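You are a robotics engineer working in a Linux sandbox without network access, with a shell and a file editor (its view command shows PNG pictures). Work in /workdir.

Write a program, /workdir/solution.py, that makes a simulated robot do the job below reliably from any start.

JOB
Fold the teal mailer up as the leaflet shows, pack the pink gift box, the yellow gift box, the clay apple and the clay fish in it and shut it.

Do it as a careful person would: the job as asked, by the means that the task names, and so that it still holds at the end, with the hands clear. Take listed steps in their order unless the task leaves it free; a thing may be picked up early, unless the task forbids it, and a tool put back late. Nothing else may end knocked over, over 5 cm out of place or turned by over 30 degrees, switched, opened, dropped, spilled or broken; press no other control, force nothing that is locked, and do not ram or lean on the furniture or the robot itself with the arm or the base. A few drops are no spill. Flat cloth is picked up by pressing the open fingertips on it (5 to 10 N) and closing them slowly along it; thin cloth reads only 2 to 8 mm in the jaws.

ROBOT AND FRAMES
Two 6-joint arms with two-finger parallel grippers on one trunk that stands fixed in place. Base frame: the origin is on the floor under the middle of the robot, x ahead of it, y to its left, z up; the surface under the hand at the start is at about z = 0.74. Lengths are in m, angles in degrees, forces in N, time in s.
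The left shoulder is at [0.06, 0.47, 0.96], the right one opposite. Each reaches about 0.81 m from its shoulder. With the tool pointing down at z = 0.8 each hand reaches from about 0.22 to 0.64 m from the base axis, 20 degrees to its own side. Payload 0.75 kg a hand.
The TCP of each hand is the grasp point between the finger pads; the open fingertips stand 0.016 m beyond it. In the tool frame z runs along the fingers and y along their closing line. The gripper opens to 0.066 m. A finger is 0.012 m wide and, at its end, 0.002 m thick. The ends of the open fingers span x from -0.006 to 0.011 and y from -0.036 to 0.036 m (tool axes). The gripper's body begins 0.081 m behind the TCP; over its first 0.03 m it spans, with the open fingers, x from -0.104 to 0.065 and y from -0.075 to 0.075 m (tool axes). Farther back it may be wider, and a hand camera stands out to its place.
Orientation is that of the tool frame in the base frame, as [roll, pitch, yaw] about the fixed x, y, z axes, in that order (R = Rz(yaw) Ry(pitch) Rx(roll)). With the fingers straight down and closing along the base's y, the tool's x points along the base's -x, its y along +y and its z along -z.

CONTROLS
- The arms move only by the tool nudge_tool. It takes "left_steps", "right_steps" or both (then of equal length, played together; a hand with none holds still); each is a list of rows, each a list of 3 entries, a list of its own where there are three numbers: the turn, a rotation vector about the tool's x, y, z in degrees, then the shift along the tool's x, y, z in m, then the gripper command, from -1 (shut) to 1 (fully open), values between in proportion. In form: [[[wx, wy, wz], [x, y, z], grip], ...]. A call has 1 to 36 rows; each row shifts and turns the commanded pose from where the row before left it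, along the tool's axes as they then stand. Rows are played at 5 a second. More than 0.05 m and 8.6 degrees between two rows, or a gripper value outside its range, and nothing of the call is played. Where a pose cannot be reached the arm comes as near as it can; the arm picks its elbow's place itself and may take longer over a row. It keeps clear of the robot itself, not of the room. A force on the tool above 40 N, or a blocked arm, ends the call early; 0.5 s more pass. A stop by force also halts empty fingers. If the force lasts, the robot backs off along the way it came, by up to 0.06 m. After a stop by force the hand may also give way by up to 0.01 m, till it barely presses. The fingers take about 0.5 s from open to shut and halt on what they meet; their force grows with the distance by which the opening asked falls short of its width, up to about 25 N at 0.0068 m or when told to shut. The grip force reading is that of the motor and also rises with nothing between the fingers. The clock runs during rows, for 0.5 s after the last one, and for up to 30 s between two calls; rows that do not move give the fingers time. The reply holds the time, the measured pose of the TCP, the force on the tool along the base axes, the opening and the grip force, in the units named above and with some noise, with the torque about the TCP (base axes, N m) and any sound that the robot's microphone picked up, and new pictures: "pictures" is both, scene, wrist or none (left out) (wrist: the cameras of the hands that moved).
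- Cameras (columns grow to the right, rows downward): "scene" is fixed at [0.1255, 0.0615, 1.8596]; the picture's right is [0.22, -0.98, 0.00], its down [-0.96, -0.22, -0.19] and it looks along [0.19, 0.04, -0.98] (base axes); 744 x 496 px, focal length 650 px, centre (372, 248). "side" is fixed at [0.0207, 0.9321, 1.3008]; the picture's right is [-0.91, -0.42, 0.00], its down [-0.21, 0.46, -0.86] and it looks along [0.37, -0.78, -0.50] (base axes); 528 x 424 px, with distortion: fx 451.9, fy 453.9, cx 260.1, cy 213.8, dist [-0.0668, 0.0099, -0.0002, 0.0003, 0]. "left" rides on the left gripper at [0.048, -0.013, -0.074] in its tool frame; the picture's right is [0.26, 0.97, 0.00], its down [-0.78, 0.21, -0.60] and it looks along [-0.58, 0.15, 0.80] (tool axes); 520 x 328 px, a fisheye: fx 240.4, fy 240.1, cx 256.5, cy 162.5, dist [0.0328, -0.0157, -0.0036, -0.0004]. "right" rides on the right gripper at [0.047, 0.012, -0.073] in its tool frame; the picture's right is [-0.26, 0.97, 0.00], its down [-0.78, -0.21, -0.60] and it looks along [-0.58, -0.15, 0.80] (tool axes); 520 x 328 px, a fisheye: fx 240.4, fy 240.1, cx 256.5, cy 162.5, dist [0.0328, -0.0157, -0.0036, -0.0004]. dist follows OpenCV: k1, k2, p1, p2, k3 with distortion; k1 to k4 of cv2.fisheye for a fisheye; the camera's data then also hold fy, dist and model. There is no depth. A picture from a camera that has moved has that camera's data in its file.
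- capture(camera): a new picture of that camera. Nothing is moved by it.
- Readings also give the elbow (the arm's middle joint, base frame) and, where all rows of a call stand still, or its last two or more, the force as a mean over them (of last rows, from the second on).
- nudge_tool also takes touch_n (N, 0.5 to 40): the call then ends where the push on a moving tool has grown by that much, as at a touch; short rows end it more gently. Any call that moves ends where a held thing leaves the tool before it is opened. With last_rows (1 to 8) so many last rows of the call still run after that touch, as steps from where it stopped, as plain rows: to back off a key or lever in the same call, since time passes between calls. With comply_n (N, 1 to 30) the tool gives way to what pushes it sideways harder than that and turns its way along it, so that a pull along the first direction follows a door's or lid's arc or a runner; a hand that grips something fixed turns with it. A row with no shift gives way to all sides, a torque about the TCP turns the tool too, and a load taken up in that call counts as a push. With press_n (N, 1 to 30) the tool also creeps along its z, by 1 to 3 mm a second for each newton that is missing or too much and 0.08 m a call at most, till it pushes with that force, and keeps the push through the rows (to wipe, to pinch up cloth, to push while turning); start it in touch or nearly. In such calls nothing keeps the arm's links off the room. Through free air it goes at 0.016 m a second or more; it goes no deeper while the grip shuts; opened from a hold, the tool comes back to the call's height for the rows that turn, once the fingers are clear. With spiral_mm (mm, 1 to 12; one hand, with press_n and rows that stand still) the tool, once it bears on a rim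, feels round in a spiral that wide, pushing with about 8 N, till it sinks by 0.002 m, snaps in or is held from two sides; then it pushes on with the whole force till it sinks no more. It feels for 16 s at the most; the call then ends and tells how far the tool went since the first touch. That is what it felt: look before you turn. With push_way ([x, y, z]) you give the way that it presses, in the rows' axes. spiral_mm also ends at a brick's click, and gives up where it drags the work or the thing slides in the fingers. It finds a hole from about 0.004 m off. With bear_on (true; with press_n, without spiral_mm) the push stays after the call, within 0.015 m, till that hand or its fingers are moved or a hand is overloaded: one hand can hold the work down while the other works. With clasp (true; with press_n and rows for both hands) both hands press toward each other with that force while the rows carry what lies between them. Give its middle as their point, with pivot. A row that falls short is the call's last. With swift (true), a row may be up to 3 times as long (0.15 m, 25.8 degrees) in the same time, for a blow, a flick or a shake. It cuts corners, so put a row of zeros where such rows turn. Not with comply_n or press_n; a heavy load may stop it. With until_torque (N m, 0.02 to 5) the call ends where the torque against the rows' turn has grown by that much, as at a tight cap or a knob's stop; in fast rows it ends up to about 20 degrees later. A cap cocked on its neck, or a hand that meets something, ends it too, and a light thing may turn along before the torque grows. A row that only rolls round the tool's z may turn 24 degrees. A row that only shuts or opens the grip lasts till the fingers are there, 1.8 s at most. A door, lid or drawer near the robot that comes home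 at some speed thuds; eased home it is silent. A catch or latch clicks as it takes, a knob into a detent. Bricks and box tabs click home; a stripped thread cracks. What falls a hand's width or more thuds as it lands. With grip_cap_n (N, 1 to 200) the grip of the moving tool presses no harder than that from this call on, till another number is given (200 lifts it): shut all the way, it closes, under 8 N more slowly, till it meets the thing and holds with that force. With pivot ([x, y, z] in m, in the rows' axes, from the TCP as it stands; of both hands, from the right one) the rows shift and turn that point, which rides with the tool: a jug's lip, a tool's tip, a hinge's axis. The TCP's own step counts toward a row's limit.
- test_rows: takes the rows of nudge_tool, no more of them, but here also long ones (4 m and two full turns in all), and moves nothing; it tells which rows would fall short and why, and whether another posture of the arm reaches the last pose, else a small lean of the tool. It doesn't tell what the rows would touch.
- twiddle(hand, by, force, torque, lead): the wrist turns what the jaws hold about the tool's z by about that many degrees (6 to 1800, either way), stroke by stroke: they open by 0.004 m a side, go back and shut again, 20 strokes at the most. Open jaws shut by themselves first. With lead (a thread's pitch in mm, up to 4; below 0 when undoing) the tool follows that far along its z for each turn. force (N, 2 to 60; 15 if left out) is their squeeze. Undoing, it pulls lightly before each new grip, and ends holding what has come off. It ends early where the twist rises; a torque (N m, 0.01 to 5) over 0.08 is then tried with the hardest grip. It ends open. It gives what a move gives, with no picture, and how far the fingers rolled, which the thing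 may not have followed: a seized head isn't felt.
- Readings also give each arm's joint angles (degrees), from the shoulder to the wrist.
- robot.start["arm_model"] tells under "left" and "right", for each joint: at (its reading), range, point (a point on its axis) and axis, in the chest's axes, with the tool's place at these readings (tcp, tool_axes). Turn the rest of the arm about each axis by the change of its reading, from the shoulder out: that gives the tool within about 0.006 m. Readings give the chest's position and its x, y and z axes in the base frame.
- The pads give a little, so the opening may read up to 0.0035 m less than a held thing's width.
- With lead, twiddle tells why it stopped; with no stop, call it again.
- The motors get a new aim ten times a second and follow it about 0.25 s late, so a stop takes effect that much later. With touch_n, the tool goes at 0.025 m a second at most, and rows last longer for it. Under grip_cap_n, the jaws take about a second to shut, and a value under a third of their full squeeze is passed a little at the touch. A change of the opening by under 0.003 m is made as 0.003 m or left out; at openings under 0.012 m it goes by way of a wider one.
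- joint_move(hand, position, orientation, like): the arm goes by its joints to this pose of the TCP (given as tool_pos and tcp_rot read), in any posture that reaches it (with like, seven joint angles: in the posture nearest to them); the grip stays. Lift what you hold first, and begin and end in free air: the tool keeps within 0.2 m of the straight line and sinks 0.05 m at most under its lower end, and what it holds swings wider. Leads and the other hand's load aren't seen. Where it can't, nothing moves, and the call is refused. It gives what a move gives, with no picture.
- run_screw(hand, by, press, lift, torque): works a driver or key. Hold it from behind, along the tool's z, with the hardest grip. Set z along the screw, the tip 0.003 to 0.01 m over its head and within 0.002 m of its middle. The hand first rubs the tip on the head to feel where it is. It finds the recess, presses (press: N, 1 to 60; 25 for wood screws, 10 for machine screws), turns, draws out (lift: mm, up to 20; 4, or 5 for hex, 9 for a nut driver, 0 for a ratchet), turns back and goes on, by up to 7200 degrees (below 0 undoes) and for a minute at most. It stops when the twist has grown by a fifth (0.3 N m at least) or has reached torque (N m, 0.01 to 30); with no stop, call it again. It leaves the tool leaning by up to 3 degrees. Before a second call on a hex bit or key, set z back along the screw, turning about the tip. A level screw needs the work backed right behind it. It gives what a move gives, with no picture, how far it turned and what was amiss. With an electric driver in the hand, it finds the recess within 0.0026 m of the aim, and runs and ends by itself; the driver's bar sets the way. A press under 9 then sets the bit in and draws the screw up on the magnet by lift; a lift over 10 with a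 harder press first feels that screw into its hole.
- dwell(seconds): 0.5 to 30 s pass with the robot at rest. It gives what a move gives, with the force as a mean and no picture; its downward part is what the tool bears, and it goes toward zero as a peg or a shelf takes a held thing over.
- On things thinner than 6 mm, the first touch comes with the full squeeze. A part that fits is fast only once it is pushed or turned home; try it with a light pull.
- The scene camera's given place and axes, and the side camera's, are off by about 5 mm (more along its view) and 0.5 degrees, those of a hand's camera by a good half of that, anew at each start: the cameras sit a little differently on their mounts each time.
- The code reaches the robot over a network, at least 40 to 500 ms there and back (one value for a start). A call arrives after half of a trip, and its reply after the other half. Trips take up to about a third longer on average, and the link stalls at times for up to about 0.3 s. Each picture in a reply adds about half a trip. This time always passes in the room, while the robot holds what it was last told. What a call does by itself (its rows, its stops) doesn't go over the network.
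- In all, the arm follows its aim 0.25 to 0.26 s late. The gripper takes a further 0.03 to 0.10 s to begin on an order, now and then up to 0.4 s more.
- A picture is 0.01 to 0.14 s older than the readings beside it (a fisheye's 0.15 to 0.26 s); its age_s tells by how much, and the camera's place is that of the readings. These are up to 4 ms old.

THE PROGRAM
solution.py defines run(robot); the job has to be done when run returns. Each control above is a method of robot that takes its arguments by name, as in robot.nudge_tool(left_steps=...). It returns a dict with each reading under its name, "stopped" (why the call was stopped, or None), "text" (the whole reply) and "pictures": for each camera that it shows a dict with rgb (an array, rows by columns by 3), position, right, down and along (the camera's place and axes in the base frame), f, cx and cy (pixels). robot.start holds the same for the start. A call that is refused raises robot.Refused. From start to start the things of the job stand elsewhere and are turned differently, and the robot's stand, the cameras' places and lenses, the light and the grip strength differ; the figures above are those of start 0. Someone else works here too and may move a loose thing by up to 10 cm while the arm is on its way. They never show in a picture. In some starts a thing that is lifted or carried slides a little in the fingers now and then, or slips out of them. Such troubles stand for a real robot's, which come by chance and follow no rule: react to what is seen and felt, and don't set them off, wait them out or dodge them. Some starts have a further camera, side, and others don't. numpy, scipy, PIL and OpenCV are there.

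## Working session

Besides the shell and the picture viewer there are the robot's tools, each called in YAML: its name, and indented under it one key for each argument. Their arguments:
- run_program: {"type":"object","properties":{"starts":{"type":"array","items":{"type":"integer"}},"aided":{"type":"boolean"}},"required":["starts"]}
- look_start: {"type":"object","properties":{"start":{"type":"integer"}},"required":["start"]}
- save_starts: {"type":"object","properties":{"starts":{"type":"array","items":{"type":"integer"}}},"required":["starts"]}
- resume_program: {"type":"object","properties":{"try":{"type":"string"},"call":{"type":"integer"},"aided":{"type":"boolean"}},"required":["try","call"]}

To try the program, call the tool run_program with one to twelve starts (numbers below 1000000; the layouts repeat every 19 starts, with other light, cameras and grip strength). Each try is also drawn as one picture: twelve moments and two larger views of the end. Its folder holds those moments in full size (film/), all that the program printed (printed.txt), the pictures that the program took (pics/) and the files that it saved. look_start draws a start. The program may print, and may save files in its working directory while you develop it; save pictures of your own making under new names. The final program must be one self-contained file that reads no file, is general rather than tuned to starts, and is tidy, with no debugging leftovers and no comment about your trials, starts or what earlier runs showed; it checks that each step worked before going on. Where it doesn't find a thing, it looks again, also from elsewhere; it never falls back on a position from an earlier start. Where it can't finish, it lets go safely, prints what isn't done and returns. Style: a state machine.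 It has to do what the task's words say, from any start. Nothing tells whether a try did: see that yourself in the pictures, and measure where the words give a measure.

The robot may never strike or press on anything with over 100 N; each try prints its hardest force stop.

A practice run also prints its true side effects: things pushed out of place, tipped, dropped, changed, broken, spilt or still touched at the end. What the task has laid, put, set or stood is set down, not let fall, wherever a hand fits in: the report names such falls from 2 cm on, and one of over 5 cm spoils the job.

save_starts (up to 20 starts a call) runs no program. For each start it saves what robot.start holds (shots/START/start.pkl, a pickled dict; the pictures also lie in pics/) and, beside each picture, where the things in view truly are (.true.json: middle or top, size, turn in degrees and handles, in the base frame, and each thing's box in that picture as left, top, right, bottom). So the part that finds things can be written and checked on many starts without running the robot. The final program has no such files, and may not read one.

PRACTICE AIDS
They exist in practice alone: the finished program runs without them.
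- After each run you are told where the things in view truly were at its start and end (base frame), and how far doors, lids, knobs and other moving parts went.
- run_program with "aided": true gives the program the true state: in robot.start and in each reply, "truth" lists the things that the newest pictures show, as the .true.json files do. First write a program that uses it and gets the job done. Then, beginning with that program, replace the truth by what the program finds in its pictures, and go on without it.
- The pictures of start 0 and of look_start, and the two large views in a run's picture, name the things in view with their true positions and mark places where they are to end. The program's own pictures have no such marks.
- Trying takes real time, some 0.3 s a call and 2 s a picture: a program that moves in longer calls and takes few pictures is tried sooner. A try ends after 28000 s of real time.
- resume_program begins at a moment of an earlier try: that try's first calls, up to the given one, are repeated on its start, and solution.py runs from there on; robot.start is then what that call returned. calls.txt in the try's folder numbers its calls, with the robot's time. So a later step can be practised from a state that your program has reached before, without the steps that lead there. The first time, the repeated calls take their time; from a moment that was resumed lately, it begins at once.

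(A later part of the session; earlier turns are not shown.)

View /workdir/view/p.png

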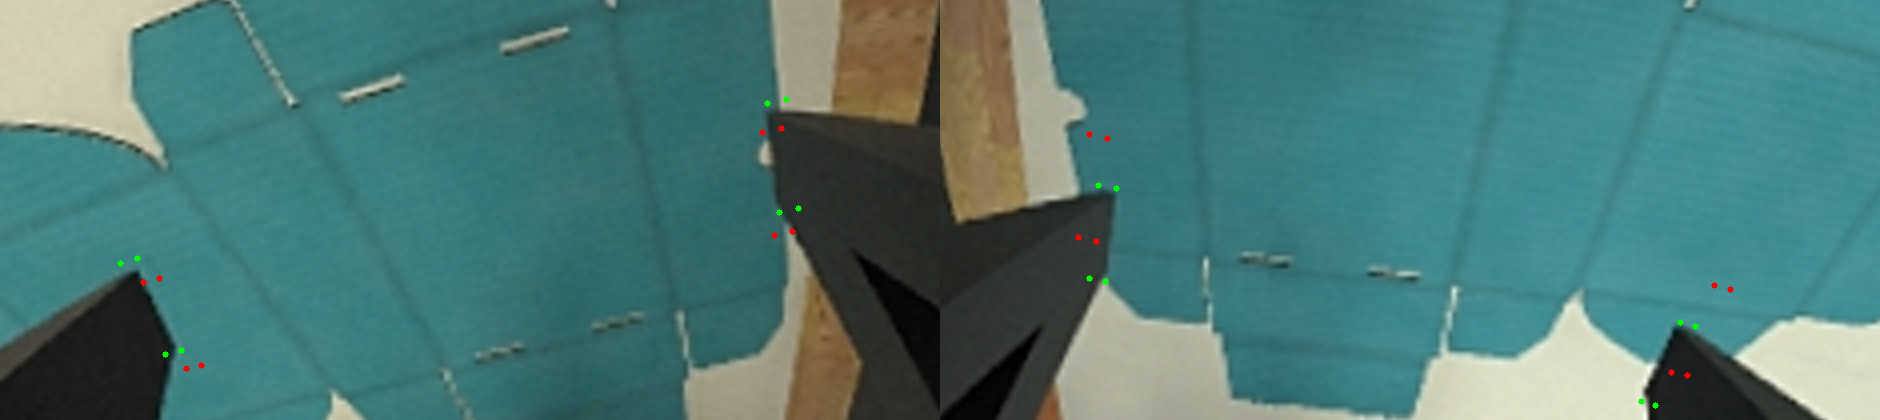

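```bash
cd /workdir && ls && wc -l src/*.py dev.py && cat src/a_geometry.py src/b_motion.py
```

```text
__pycache__
an1.py
an2.py
an3.py
an4.py
dev.py
dev2.py
dev_old.py
dr
hand.py
kin.py
lg
lib.py
opt.py
pics
pl
pv
runs
sheet.py
shots
solution.py
src
start0
t1.py
t2.py
t3.py
t4.py
t5.py
view
vis.py
  157 src/a_geometry.py
  201 src/b_motion.py
  244 src/c_seeing.py
  110 src/c_watching.py
  269 src/d_folding.py
  113 src/e_closing.py
  177 dev.py
 1271 total
"""Folds the teal mailer, packs four things into it and shuts it.

Lengths are in mm, angles in degrees unless said otherwise, forces in N. The mailer's frame lies on the
table under the middle of its base: u runs along the long side to the right, v toward the lid, z up.
"""
from collections import namedtuple

import cv2
import numpy as np
from scipy.ndimage import map_coordinates
from scipy.optimize import least_squares
from scipy.spatial.transform import Rotation

TABLE = 740.0
UP = np.array([0.0, 0.0, 1.0])


class Trouble(Exception):
    """A step did not work and cannot be put right."""


class Stopped(Exception):
    """A move was cut short."""


# ---------------------------------------------------------------- geometry

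def vec(*values):
    return np.array(values, float)


def unit(v):
    return np.asarray(v, float) / np.linalg.norm(v)


def cosd(angle):
    return np.cos(np.radians(angle))


def sind(angle):
    return np.sin(np.radians(angle))


def wrap(angle, period=360.0):
    return (angle + period / 2) % period - period / 2


def heading(angle):
    return vec(cosd(angle), sind(angle), 0)


def bearing(v):
    return float(np.degrees(np.arctan2(v[1], v[0])))


def turn(rotation_vector):
    """The matrix of a rotation vector given in degrees."""
    return cv2.Rodrigues(np.radians(np.asarray(rotation_vector, float)))[0]


def turn_vector(matrix):
    return Rotation.from_matrix(matrix).as_rotvec(degrees=True)


def about_y(angle):
    return turn([0, angle, 0])


def about_z(angle):
    return turn([0, 0, angle])


class Frame:
    """A rigid placement: calling it takes local points to the outer frame."""

    def __init__(self, origin=(0, 0, 0), axes=np.eye(3)):
        self.origin, self.axes = np.array(origin, float), np.array(axes, float)

    @classmethod
    def on_table(cls, x, y, yaw):
        return cls((x, y, TABLE), about_z(yaw))

    @property
    def yaw(self):
        return bearing(self.axes[:, 0])

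    def __call__(self, points):
        return np.asarray(points, float) @ self.axes.T + self.origin

    def local(self, points):
        return (np.asarray(points, float) - self.origin) @ self.axes

    def __matmul__(self, inner):
        return Frame(self(inner.origin), self.axes @ inner.axes)

    def inverse(self):
        return Frame(self.local([0, 0, 0]), self.axes.T)


# ---------------------------------------------------------------- the mailer

BOARD = 3.0
WALL_HINGE, LID_HINGE, TUCK_HINGE = 59.0, 118.2, 233.2
EAR_HINGE, WING_HINGE = 90.0, 82.0
OUTER_HINGE, TOP_HINGE, INNER_HINGE, INNER_END, TAB_END = 93.2, 152.2, 159.1, 215.7, 218.8
EAR_END = 144.0
SIDES = {1: "right", -1: "left"}
ENDS = {-1: "front", 1: "back"}

Panel = namedtuple("Panel", "parent hinge outward outline")


def mailer_panels():
    """The panels of the flat blank, parents first: each turns up about a line through `hinge`."""
    def both_ways(half):
        return half + [(-u, v) for u, v in reversed(half)]

    def panel(parent, hinge, outward, outline, su=1, sv=1):
        flip = vec(su, sv, 1)
        points = np.array([(u, v, BOARD / 2) for u, v in outline]) * flip
        if cv2.contourArea(points[:, :2].astype(np.float32), oriented=True) < 0:
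            points = points[::-1]
        return Panel(parent, vec(*hinge, BOARD / 2) * flip, vec(*outward, 0) * flip, points)

    panels = {"base": panel(None, (0, 0), (0, 0), both_ways([(OUTER_HINGE, -WALL_HINGE), (OUTER_HINGE, WALL_HINGE)]))}
    for end, name in ENDS.items():
        top = 117.5 if end < 0 else LID_HINGE
        panels[name] = panel("base", (0, WALL_HINGE), (0, 1), both_ways([(90, WALL_HINGE), (90, top)]), sv=end)
    panels["lid"] = panel("back", (0, LID_HINGE), (0, 1), both_ways([(82.5, LID_HINGE), (82.5, TUCK_HINGE)]))
    panels["tuck"] = panel("lid", (0, TUCK_HINGE), (0, 1),
                           both_ways([(77, TUCK_HINGE), (77, 266), (75, 275), (67, 283.5), (57, 285.8)]))
    for s, side in SIDES.items():
        for end, name in ENDS.items():
            panels[f"{side} {name} ear"] = panel(name, (EAR_HINGE, 0), (1, 0), [
                (90, 62), (EAR_END, 64), (EAR_END, 99.5), (120, 113.5), (90, 116)], s, end)
        panels[f"{side} outer"] = panel("base", (OUTER_HINGE, 0), (1, 0), [
            (OUTER_HINGE, -60), (TOP_HINGE, -60), (TOP_HINGE, 60), (OUTER_HINGE, 60)], s)
        panels[f"{side} top"] = panel(f"{side} outer", (TOP_HINGE, 0), (1, 0), [
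            (TOP_HINGE, -56), (INNER_HINGE, -56), (INNER_HINGE, 56), (TOP_HINGE, 56)], s)
        panels[f"{side} inner"] = panel(f"{side} top", (INNER_HINGE, 0), (1, 0), [
            (INNER_HINGE, -56), (INNER_END, -53), (INNER_END, 53), (INNER_HINGE, 56)], s)
        panels[f"{side} wing"] = panel("lid", (WING_HINGE, 0), (1, 0), [
            (82, 121), (102, 129.7), (114, 140.6), (124, 155.4), (132, 169.6), (132, 208.6), (82, 225.7)], s)
    return panels


PANELS = mailer_panels()


def panel_frames(folds):
    """For each panel, the placement that takes its flat coordinates to the mailer's frame."""
    frames = {"base": Frame()}
    for name, panel in PANELS.items():
        if panel.parent:
            axes = turn(np.cross(panel.outward, UP) * folds.get(name, 0.0))
            frames[name] = frames[panel.parent] @ Frame(panel.hinge - axes @ panel.hinge, axes)
    return frames
# ---------------------------------------------------------------- arms

TIP = vec(2.5, 0, 16)                    # the middle of the fingertips, from the TCP
FULL_OPENING = 66.0
OPEN, SHUT = 1.0, -1.0
JOINTS = [0, 1, 3, 4, 5, 6]              # the readings that belong to real joints
PLAY = vec(0.07, 0.8, 0.33, 0.35, 0.35, 0.22)       # how far friction holds a joint behind its aim
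SAG = vec(0, 0.3, 0.05, 0, 0.12, 0.1)               # how far a joint rests from its aim
STIFFNESS = vec(72, 270, 260, 90, 150, 10) * 1000  # N mm per radian

Way = namedtuple("Way", "tip axes grip push", defaults=(None, None, None, None))
Way.__doc__ = "A pose of the fingertips, a grip and the force to press with; None keeps what was."


def opening(width):
    return 2 * width / FULL_OPENING - 1


def tool(camera_side, lean=0.0, toward=0.0):
    """Tool axes: fingers down, the big camera block toward `camera_side`, then leaned to point `toward`."""
    x = -heading(camera_side)
    return turn(np.cross(heading(toward), UP) * lean) @ np.column_stack([x, np.cross(-UP, x), -UP])


class Arm:
    """One arm: its kinematics, what its readings are off by, and what it was last told."""

    def __init__(self, side, start):
        self.side, self.name = side, SIDES[side]
        model = start["arm_model"][self.name]
        points = np.array(model["point"])[JOINTS] * 1000 + np.array(start["chest position"]) * 1000
        self.shoulder = points[1].round(0)
        self.upper_arm, self.forearm, self.hand = vec(60, 0, 300), 300.0, 200.0
        self.range = np.array(model["range"], float)[JOINTS]
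        self.offsets, self.shift = np.zeros(6), np.zeros(3)
        self.grip, self.push = OPEN, np.zeros(3)
        self.read(start)
        self.resume()

    def chain(self, q):
        """The TCP's frame, and a point on and the direction of each joint's axis."""
        s = self.side
        waist = about_z(s * q[0])
        upper = waist @ about_y(q[1])
        fore = upper @ about_y(q[2])
        rolled = fore @ about_z(s * q[3])
        axes = rolled @ about_y(q[4]) @ about_z(s * q[5])
        elbow = self.shoulder + upper @ self.upper_arm
        wrist = elbow + fore[:, 2] * self.forearm
        points = np.array([self.shoulder, self.shoulder, elbow, wrist, wrist, wrist])
        lines = np.array([s * UP, waist[:, 1], waist[:, 1], s * fore[:, 2], rolled[:, 1], s * axes[:, 2]])
        return Frame(wrist + axes[:, 2] * self.hand, axes), points, lines

    def tip_at(self, q):
        return Frame(self.shift) @ self.chain(q)[0] @ Frame(TIP)

    def solve(self, tcp, near):
        """The joint angles nearest to `near` that give this TCP frame, ranges aside; None if it is too far."""
        reach = tcp.origin - tcp.axes[:, 2] * self.hand - self.shoulder
        span, upper = np.linalg.norm(reach), np.linalg.norm(self.upper_arm)
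        if span >= upper + self.forearm:
            return None
        slope = bearing([reach[2], np.hypot(*reach[:2])])
        bends = [np.degrees(np.arccos((a * a + span * span - b * b) / (2 * a * span)))
                 for a, b in ((upper, self.forearm), (self.forearm, upper))]
        q1 = slope - bends[0] - bearing(self.upper_arm[::-2])
        q2 = slope + bends[1] - q1
        w = (about_z(bearing(reach)) @ about_y(q1 + q2)).T @ tcp.axes
        roll, spin = self.side * bearing(w[:, 2]), self.side * bearing([-w[2, 0], w[2, 1]])
        pitch = np.degrees(np.arccos(np.clip(w[2, 2], -1, 1)))
        options = [vec(self.side * bearing(reach), q1, q2, wrap(roll + k), sign * pitch, wrap(spin + k))
                   for k, sign in ((0, 1), (180, -1))]
        return min(options, key=lambda q: np.abs(q - near)[3:5].sum())

    def joints_for(self, tip, axes, near):
        """The true joint angles for a pose of the fingertips; None if the arm cannot take it."""
        q = self.solve(Frame(tip - axes @ TIP - self.shift, axes), near)
        if q is None or np.any(np.abs(q - self.offsets - self.range.mean(1)) > np.ptp(self.range, axis=1) / 2 - 1.5):
            return None
        return q

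    def read(self, reply):
        axes = Rotation.from_euler("xyz", reply[self.name + "_tcp_rot"], degrees=True).as_matrix()
        self.reading = Frame(np.array(reply[self.name + "_tool_pos"]) * 1000, axes)
        self.joints = np.array(reply[self.name + "_joint angles"])[JOINTS]
        if abs(self.joints[4]) > 10:
            finer = self.solve(self.reading, self.joints)
            if finer is not None and np.abs(finer - self.joints).max() < 1:
                self.joints = finer
        self.force = np.array(reply[self.name + "_force"])
        self.width = reply[self.name + "_grip_width"] * 1000

    def resume(self):
        """Carries on from where the arm stands, as the robot does after a stop."""
        self.command, self.aim, self.push = self.reading, self.joints + self.offsets, np.zeros(3)

    @property
    def pose(self):
        """Where the fingertips truly are."""
        return self.tip_at(self.joints + self.offsets)

    @property
    def goal(self):
        """Where the fingertips are meant to be."""
        return self.tip_at(self.aim)

    def command_for(self, q, moving, push):
        """The TCP frame to ask for so that the soft joints come to `q` and the tips press with `push`."""
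        tcp, points, lines = self.chain(q)
        give = np.degrees(np.cross(lines, tcp(TIP) - points) @ push / STIFFNESS)
        asked = np.clip(q - self.offsets - SAG + PLAY * moving + give, self.range[:, 0] + 0.2, self.range[:, 1] - 0.2)
        return self.chain(asked)[0]


class Hands:
    """Moves both arms along fingertip paths and takes the pictures."""

    def __init__(self, robot):
        self.robot = robot
        self.arms = {side: Arm(side, robot.start) for side in SIDES}
        self.reply, self.clicks = robot.start, 0

    def take(self, reply):
        self.reply = reply
        self.clicks += str(reply.get("heard")).count("click")
        for arm in self.arms.values():
            arm.read(reply)

    def trace(self, frame, ways, step=30.0, swing=7.0, by_joints=False):
        """Rows of (joint angles, grip, push) for each side, the ways of both sides played together."""
        rows = {side: [(self.arms[side].aim, self.arms[side].grip, self.arms[side].push)] for side in ways}
        for i in range(max(map(len, ways.values()))):
            legs, count = {}, 1
            for side, path in ways.items():
                arm, way = self.arms[side], path[i] if i < len(path) else Way()
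                q, grip, push = rows[side][-1]
                start = arm.tip_at(q)
                end = Frame(start.origin if way.tip is None else frame(way.tip),
                            start.axes if way.axes is None else frame.axes @ way.axes)
                twist = turn_vector(start.axes.T @ end.axes)
                last = arm.joints_for(end.origin, end.axes, vec(0, 0, 0, 0, 90, 0) if by_joints else q)
                if last is None:
                    raise Trouble(f"the {arm.name} hand cannot reach {end.origin.round()}")
                angle = np.abs(last - q)[3:].sum() if by_joints else np.linalg.norm(twist)
                count = max(count, int(np.ceil(max(np.linalg.norm(end.origin - start.origin) / step, angle / swing))))
                legs[side] = (q, last, start, end, twist, grip, grip if way.grip is None else way.grip,
                              push, push if way.push is None else frame.axes @ way.push)
            for side, (q, last, start, end, twist, grip0, grip1, push0, push1) in legs.items():
                for t in np.arange(1, count + 1) / count:
                    tip = start.origin + (end.origin - start.origin) * t
                    arm = self.arms[side]
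                    now = q + (last - q) * t if by_joints else \
                        arm.joints_for(tip, start.axes @ turn(twist * t), rows[side][-1][0])
                    if now is None or np.abs(now - rows[side][-1][0]).max() > 60:
                        raise Trouble(f"the {arm.name} hand cannot pass {tip.round()}")
                    rows[side].append((now, grip0 + (grip1 - grip0) * t, push0 + (push1 - push0) * t))
        return rows

    def move(self, frame, ways, step=30.0, swing=7.0, by_joints=False, **options):
        """Plays paths given in `frame` as {side: [Way, ...]}; returns whether they ran to their end."""
        rows = self.trace(frame, ways, step, swing, by_joints)
        commands = {}
        for side, path in rows.items():
            arm, moving = self.arms[side], np.zeros(6)
            commands[side] = []
            for (before, _, _), (q, grip, push) in zip(path, path[1:] + path[-1:]):
                moving = np.clip(moving + (q - before) / 0.15, -1, 1)
                commands[side].append((arm.command_for(q, moving, push), grip))
            commands[side].append((arm.command_for(q, 0, push), grip))
            arm.aim, arm.grip, arm.push = path[-1]
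        return self.play(commands, **options)

    def play(self, commands, **options):
        """Sends TCP frames as rows, split where a row would be too long and into calls of 36 rows."""
        steps = {side: [] for side in commands}
        at = {side: self.arms[side].command for side in commands}
        for targets in zip(*commands.values()):
            legs = {side: (at[side], frame, turn_vector(at[side].axes.T @ frame.axes), grip)
                    for side, (frame, grip) in zip(commands, targets)}
            parts = 1 + int(max(max(np.linalg.norm(b.origin - a.origin) / 48, np.linalg.norm(twist) / 8.3)
                                for a, b, twist, _ in legs.values()))
            for side, (a, b, twist, grip) in legs.items():
                for k in range(parts):
                    shift = (b.origin - a.origin) @ a.axes @ turn(twist * k / parts) / parts / 1000
                    steps[side].append([(twist / parts).tolist(), shift.tolist(), float(grip)])
                at[side] = b
        for first in range(0, len(next(iter(steps.values()))), 36):
            rows = {SIDES[side] + "_steps": path[first:first + 36] for side, path in steps.items()}
            self.take(self.robot.nudge_tool(**rows, **options))
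            if self.reply["stopped"] or "out of reach" in self.reply["text"]:
                for side, arm in self.arms.items():
                    arm.command = arm.reading
                    if side in commands:
                        arm.resume()
                return False
        for side in commands:
            self.arms[side].command = at[side]
        return True

    def wait(self, seconds):
        self.take(self.robot.dwell(seconds=seconds))
```

```bash
cd /workdir && cat src/c_seeing.py src/c_watching.py
```

```text
# ---------------------------------------------------------------- pictures

BEIGE = vec(215, 205, 170)               # each picture's colours are scaled so that the table has this one
THING_HEIGHT = 19.0

Thing = namedtuple("Thing", "hue width length square")
Thing.__doc__ = "Bounds on the logs of green over red and of blue over green, the size, and whether it is a box."
THINGS = {
    "pink gift box": Thing(((-0.55, -0.16), (-0.12, 0.2)), 42, 52, True),
    "yellow gift box": Thing(((-0.32, 0.0), (-3, -0.5)), 42, 52, True),
    "clay fish": Thing(((0.13, 1.0), (0.06, 0.6)), 29, 48, False),
    "clay apple": Thing(((-3, -0.48), (-0.45, 0.2)), 38, 41, False),
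}
Sighting = namedtuple("Sighting", "place heading")


def table_grid(centre, reach, cell, height=0.0):
    """Points on a level plane: x grows with the row and y with the column."""
    x, y = np.meshgrid(*(np.arange(-r, r + 0.1, cell) + c for c, r in zip(centre, reach)), indexing="ij")
    return np.stack([x, y, np.full_like(x, TABLE + height)], -1)


def edge_samples(spacing=7.0):
    """Points along all panels' edges, in flat coordinates: the points, the edges' directions and the panels."""
    rows = []
    for number, panel in enumerate(PANELS.values()):
        for a, b in zip(panel.outline, np.roll(panel.outline, -1, 0)):
            count = int(np.ceil(np.linalg.norm(b - a) / spacing))
            rows += [(a + (b - a) * k / count, unit(b - a), number, k > 0) for k in range(count)]
    return tuple(np.array(column) for column in zip(*rows))


EDGE_POINTS, EDGE_WAYS, EDGE_PANELS, NO_CORNER = edge_samples()


class Shape:
    """The mailer at some place and with some folds."""

    def __init__(self, mailer, folds):
        self.mailer, self.folds = mailer, folds
        frames = [mailer @ frame for frame in panel_frames(folds).values()]
        self.origins, self.axes = np.array([f.origin for f in frames]), np.array([f.axes for f in frames])

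    def __call__(self, points, panels=EDGE_PANELS):
        return np.einsum("nij,nj->ni", self.axes[panels], points) + self.origins[panels]

    def changed(self, change):
        """A copy with amounts added to x, y and yaw, and to folds by their names."""
        x, y = self.mailer.origin[:2] + [change.get("x", 0), change.get("y", 0)]
        return Shape(Frame.on_table(x, y, self.mailer.yaw + change.get("yaw", 0)),
                     {name: self.folds.get(name, 0.0) + change.get(name, 0) for name in PANELS})


class View:
    """A picture with its lens, its camera's place in the base frame, and what its pixels show."""

    def __init__(self, picture):
        self.given = self.pose = Frame(np.array(picture["position"]) * 1000, Rotation.from_matrix(
            np.column_stack([picture["right"], picture["down"], picture["along"]])).as_matrix())
        self.focal, self.centre = vec(picture["f"], picture.get("fy", picture["f"])), vec(picture["cx"], picture["cy"])
        self.lens = picture["dist"] if picture.get("model") == "fisheye" else None
        rgb = cv2.GaussianBlur(picture["rgb"].astype(np.float32), (0, 0), 0.8)
        colours = self.sample(rgb, table_grid((390, 0), (110, 480), 8)).reshape(-1, 3)
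        colours = colours[colours[:, 0] > 0.8 * np.percentile(colours[:, 0], 97)]
        rgb *= BEIGE / (np.median(colours, 0) if len(colours) else BEIGE)
        self.red = rgb[..., 0]
        self.hue = np.diff(np.log(rgb + 6), axis=2)
        self.teal = self.shows(((0.36, 3), (-0.25, 0.08)))
        self.dark = (rgb.max(2) < 88) & ~self.teal
        self.table = self.shows(((-0.16, 0.08), (-0.34, -0.08))) & ~self.dark
        self.evidence = self.teal - 1.0 * ((self.red > 80) & ~self.teal)

    def shows(self, bounds):
        low, high = np.transpose(bounds)
        return np.all((self.hue > low) & (self.hue < high), axis=2)

    def project(self, points, pose=None):
        """The columns and rows at which points show; whole numbers are the middles of pixels."""
        p = (pose or self.pose).local(points)
        across = np.hypot(p[..., 0], p[..., 1]) + 1e-9
        if self.lens is None:
            radius = across / np.maximum(p[..., 2], 1)
        else:
            angle = np.minimum(np.arctan2(across, p[..., 2]), 1.35)
            radius = angle * np.polyval([*self.lens[::-1], 1], angle ** 2)
        return p[..., :2] * (radius / across)[..., None] * self.focal + self.centre - 0.5

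    def sample(self, image, points):
        """The values that an image of this view has at a grid of points."""
        return self.pick(image, self.project(points))

    @staticmethod
    def pick(image, pixels):
        return cv2.remap(image.astype(np.float32), pixels.astype(np.float32), None, cv2.INTER_LINEAR)

    def draw(self, shape):
        """The pixels that a shape would cover."""
        mask = np.zeros(self.red.shape, np.uint8)
        pixels = np.round(self.project(shape(EDGE_POINTS)) * 8).astype(np.int32)
        for outline in np.split(pixels, np.flatnonzero(np.diff(EDGE_PANELS)) + 1):
            cv2.fillPoly(mask, [outline], 1, shift=3)
        return mask

    def score(self, shape):
        """How many more teal pixels than other bright ones the shape covers, as an area in mm2."""
        scale = np.linalg.norm(self.pose.origin - shape.mailer.origin) / self.focal[0]
        return cv2.sumElems(cv2.copyTo(self.evidence, self.draw(shape)))[0] * scale ** 2

    def misfit(self, shape):
        """The share of the shape's pixels that are not teal, plus that of teal ones which stick out of it."""
        mask = self.draw(shape)
        inner, outer = cv2.erode(mask, np.ones((5, 5))) > 0, cv2.dilate(mask, np.ones((5, 5))) > 0
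        blobs = cv2.connectedComponents(self.teal.astype(np.uint8))[1]
        joined = np.isin(blobs, blobs[inner & self.teal])
        wrong = np.sum(inner & self.table) + np.sum(joined & ~outer)
        return wrong / max(np.sum(inner & self.teal), 1)

    def marks(self, shape, reach):
        """Pairs points of the shape's outline with the nearest edges from teal to bright in the picture.

        Gives the points and their panels, and the edges' pixels and normals.
        """
        middle = self.project(shape(EDGE_POINTS))
        along = self.project(shape(EDGE_POINTS + EDGE_WAYS)) - middle
        normals = along[:, ::-1] * (1, -1) / (np.linalg.norm(along, axis=1)[:, None] + 1e-9)
        covered = self.pick(self.draw(shape), middle[:, None] + normals[:, None] * vec(-2.2, 2.2)[:, None]) > 0.5
        normals[covered[:, 1]] *= -1
        face = np.sign(np.sum((self.project(shape(EDGE_POINTS + UP)) - middle) * normals, 1))
        points = EDGE_POINTS + face[:, None] * UP * BOARD / 2
        keep = (covered[:, 0] != covered[:, 1]) & NO_CORNER
        points, panels, normals = points[keep], EDGE_PANELS[keep], normals[keep]
        if not len(points):
            return points, panels, normals, normals
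        steps = np.arange(-reach - 3, reach + 3.1, 0.5)
        start = self.project(shape(points, panels))
        lines = start[:, None] + normals[:, None] * steps[:, None]
        teal, red = self.pick(self.teal, lines), self.pick(self.red, lines)
        valid = (teal[:, :-12] > 0.5) & (teal[:, 12:] < 0.5) & (red[:, 12:] > np.maximum(red[:, :-12] + 35, 80))
        strength = valid * (red[:, 8:-4] - red[:, 4:-8]) / (1 + (steps[6:-6] / reach) ** 2)
        around = strength.argmax(1)[:, None] + np.arange(13)
        rise = np.maximum(np.diff(np.take_along_axis(red, around, 1)), 0) ** 2 + 1e-9
        pixels = start + normals * (np.sum(rise * (steps[around[:, 1:]] - 0.25), 1) / rise.sum(1))[:, None]
        found = strength.max(1) > 10
        return points[found], panels[found], pixels[found], normals[found]

    def spot(self, name, centre=(430, 0), reach=(250, 590), level=0.0, cell=2.0):
        """Finds one of the things around a place, on a level; gives its middle and the way of its length."""
        thing = THINGS[name]
        colour = self.shows(thing.hue) & ~self.dark
        heights = (1, THING_HEIGHT - 1) if thing.square else (7, 12)
        grids = [table_grid(centre, reach, cell, level + height) for height in heights]
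        low, high = (self.sample(colour, grid) > 0.5 for grid in grids)
        plain = self.sample(self.table | self.teal, grids[0]) > 0.5
        hidden = self.sample(1 - self.dark, grids[0]) < 0.5
        count, blobs, stats, _ = cv2.connectedComponentsWithStats(
            cv2.morphologyEx((low | high).astype(np.uint8), cv2.MORPH_CLOSE, disc(4 / cell)))
        found = []
        for blob in 1 + np.flatnonzero(stats[1:, cv2.CC_STAT_AREA] * cell ** 2 > 350):
            seen = hull(low & (blobs == blob)), hull(high & (blobs == blob))
            footprint, whole = seen[0] & seen[1], seen[0] | seen[1]
            points = grids[0][footprint > 0][:, :2]
            area = thing.width * thing.length * (1 if thing.square else 0.75)
            fullness = len(points) * cell ** 2 / area
            rim = cv2.dilate(whole, disc(9 / cell)) > cv2.dilate(whole, disc(3 / cell))
            if not 0.55 < fullness < 1.45 or np.mean(plain[rim]) < 0.4 or np.mean(high[footprint > 0]) < 0.4:
                continue
            middle, sides, angle = cv2.minAreaRect(points.astype(np.float32))
            way = angle + 90 * (sides[1] > sides[0])
            if not thing.square:
                middle, way = points.mean(0), bearing(np.linalg.eigh(np.cov(points.T))[1][:, 1])
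            found.append((abs(fullness - 1) + np.mean(hidden[rim]), Sighting(vec(*middle, TABLE + level), way)))
        return min(found, key=lambda pair: pair[0])[1] if found else None


def disc(radius):
    return cv2.getStructuringElement(cv2.MORPH_ELLIPSE, (2 * int(round(radius)) + 1,) * 2)


def hull(mask):
    filled = np.zeros(mask.shape, np.uint8)
    if mask.any():
        cv2.fillConvexPoly(filled, cv2.convexHull(cv2.findNonZero(mask.astype(np.uint8))), 1)
    return filled


def search(view, shape, turns, reach):
    """The best of all places within `reach` for the shape, turned by each of `turns`."""
    for _ in range(2):
        grid = table_grid(shape.mailer.origin[:2], (330 + reach,) * 2, 5.0)
        evidence, margin, options = view.sample(view.evidence, grid), int(reach / 5), []
        for yaw in turns:
            pattern = view.sample(view.draw(shape.changed({"yaw": yaw})), grid[margin:-margin, margin:-margin])
            _, score, _, (column, row) = cv2.minMaxLoc(cv2.matchTemplate(evidence, pattern, cv2.TM_CCORR))
            options.append((score, 5 * (row - margin), 5 * (column - margin), yaw))
        shape = shape.changed(dict(zip(("x", "y", "yaw"), max(options)[1:])))
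        turns, reach = range(-4, 5, 2), 30
    return shape


def fit_edges(views, arrange, spreads, reaches):
    """Adjusts unknowns, each expected within its spread of zero, until the outlines lie on the pictures' edges.

    `arrange` turns the unknowns into the shape and the cameras' poses. Gives the unknowns, and the share of the
    outline's points that fit well.
    """
    def misses(values):
        shape, poses = arrange(values * spreads)
        return np.concatenate([np.sum((view.project(shape(points, panels), pose) - pixels) * normals, 1)
                               for view, pose, (points, panels, pixels, normals) in zip(views, poses, marks)])

    values, identity = np.zeros(len(spreads)), np.eye(len(spreads))
    for reach in reaches:
        shape, poses = arrange(values * spreads)
        for view, pose in zip(views, poses):
            view.pose = pose
        marks = [view.marks(shape, reach) for view in views]
        left = misses(values)
        slopes = np.column_stack([(misses(values + row / 50) - left) * 50 for row in identity])
        for _ in range(8):
            weighted = slopes.T * 0.25 / (max(reach / 5, 0.7) ** 2 + left ** 2)
            step = -np.linalg.solve(weighted @ slopes + identity, weighted @ left + values)
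            values, left = values + step, left + slopes @ step
    return values * spreads, np.sum(np.abs(left) < 1.5) / max(len(left), 30)


def follow(views, shape, loose, ranges):
    """Finds the shape again: folds in `ranges` may lie anywhere in theirs, those in `loose` near their values."""
    def best(name, changes):
        scores = [sum(view.score(shape.changed({name: change})) for view in views) - 2 * abs(change)
                  for change in changes]
        return shape.changed({name: changes[int(np.argmax(scores))]})

    for stride in (8, 4):
        for name, (low, high) in ranges.items():
            shape = best(name, np.r_[0, np.arange(low, high + 1, stride) - shape.folds.get(name, 0)])
        for name, size in (("x", 0.5), ("y", 0.5), ("yaw", 0.25)):
            shape = best(name, np.arange(-4, 5) * stride * size)
    spreads = {"x": 6, "y": 6, "yaw": 3, **loose, **dict.fromkeys(ranges, 8)}
    poses = [view.pose for view in views]
    values, _ = fit_edges(views, lambda v: (shape.changed(dict(zip(spreads, v))), poses),
                             np.array(list(spreads.values()), float), (12, 8, 5, 3, 3))
    return shape.changed(dict(zip(spreads, values)))


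# ---------------------------------------------------------------- looking

ASIDE = vec(240, -20, 130)               # where a hand can turn freely beside the mailer
NO_PUSH = np.zeros(3)
WATCHING = Way(vec(240, -30, 180), about_z(8) @ tool(90, 48, 180), OPEN, NO_PUSH)
GAUGING = [Way(vec(200, -10, 230), tool(180, 22, 180)), Way(vec(250, 0, 110), tool(180, 52, 180)),
           Way(vec(160, 40, 120), tool(235, 10, 225)), Way(vec(160, -40, 140), tool(140, 4, 140)),
           Way(vec(140, -60, 110), tool(70, 16, 140)), WATCHING]
CAMERAS = {"right": 1, "left": -1, "scene": None}
SCENE_ERRORS = vec(5, 5, 10, 0.5, 0.5, 0.5)                                 # likely sizes, as true_pose takes them
ARM_ERRORS = vec(3, 3, 6, 0.3, 0.3, 0.3, 0.7, 0.7, 0.7, 4, 2, 4, 3, 3, 2)
LOOSE = {"front": 2, "back": 3, "lid": 3, "tuck": 2, "left wing": 2, "right wing": 2}


def mirrored(way, side):
    """A way that is written for the right side of the mailer, for that side or the left one."""
    flip = vec(side, 1, 1)
    return Way(None if way.tip is None else way.tip * flip,
               None if way.axes is None else way.axes * flip[:, None] * vec(1, side, 1),
               way.grip, None if way.push is None else way.push * flip)


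def true_pose(view, errors):
    """Where a camera truly was, given the errors of its mount and, on a hand, of the arm's joints and base."""
    pose = view.given @ Frame(errors[:3], turn(errors[3:6]))
    if view.arm is None:
        return pose
    true, read = view.arm.chain(view.joints + errors[6:12])[0], view.arm.chain(view.joints)[0]
    return Frame(errors[12:]) @ true @ read.inverse() @ pose


class Watcher(Hands):
    """Keeps track of the mailer's place and folds, and of what the arms' and cameras' data are off by."""

    def __init__(self, robot):
        super().__init__(robot)
        self.errors = dict.fromkeys(CAMERAS, np.zeros(len(ARM_ERRORS)))
        self.shape = None

    @property
    def mailer(self):
        return self.shape.mailer

    @property
    def folds(self):
        return {name: self.shape.folds.get(name, 0.0) for name in PANELS}

    def assume(self, folds):
        self.shape = Shape(self.mailer, {**self.folds, **folds})

    def go(self, frame, ways, **options):
        if not self.move(frame, ways, **options):
            raise Stopped(self.reply["stopped"] or "a pose was out of reach")

    def both(self, frame, ways, **options):
        """Moves the hands as each other's mirror image."""
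        self.go(frame, {side: [mirrored(way, side) for way in ways] for side in SIDES}, **options)

    def view(self, camera):
        view = View(self.robot.capture(camera=camera)["pictures"][camera])
        view.camera, view.arm = camera, self.arms.get(CAMERAS[camera])
        view.joints = view.arm and view.arm.joints
        view.pose = true_pose(view, self.errors[camera])
        return view

    def calibrate(self, views):
        """Finds what the arms and cameras are off by from views of the flat blank; tells how well they fit."""
        def split(values):
            parts = np.split(values, np.cumsum([3, len(ARM_ERRORS), len(ARM_ERRORS)]))
            return self.shape.changed(dict(zip(("x", "y", "yaw"), parts[0]))), dict(zip(CAMERAS, parts[1:]))

        def arrange(values):
            shape, errors = split(values)
            return shape, [true_pose(view, errors[view.camera]) for view in views]

        spreads = np.r_[15, 15, 2, ARM_ERRORS, ARM_ERRORS, SCENE_ERRORS]
        values, good = fit_edges(views, arrange, spreads, (36, 26, 18, 12, 8, 5, 3, 3))
        self.shape, self.errors = split(values)
        for arm in self.arms.values():
            _, offsets, arm.shift = np.split(self.errors[arm.name], [6, 12])
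            arm.aim, arm.offsets = arm.aim + offsets - arm.offsets, offsets
        return good

    def gauge(self):
        """Takes pictures of the flat blank from many poses of the hands, and calibrates by them."""
        stance = Frame.on_table(350, np.clip(self.mailer.origin[1] * 0.7, -110, 110), -90)
        views = []
        for way in GAUGING:
            self.both(stance, [way], by_joints=True)
            views += [self.view("right"), self.view("left")]
        views.append(self.view("scene"))
        self.shape = search(views[-1], self.shape, range(-30, 31, 6), 120)
        return self.calibrate(views)

    def glance(self, cameras, ranges=None):
        """Finds the mailer again with the cameras as they stand; folds in `ranges` may lie anywhere in theirs."""
        views = [self.view(camera) for camera in cameras]
        shape = follow(views, self.shape, LOOSE, ranges or {})
        if "scene" in cameras and views[-1].misfit(shape) > 0.06:
            moved = follow(views, search(views[-1], shape, range(-60, 61, 6), 140), LOOSE, ranges or {})
            shape = min((shape, moved), key=views[-1].misfit)
        self.shape = shape
        return views

    def look(self, ranges=None):
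        """Like glance, with both hands put where their cameras see the mailer from its sides."""
        self.both(self.mailer, [WATCHING], by_joints=True)
        return self.glance(list(CAMERAS), ranges)
```

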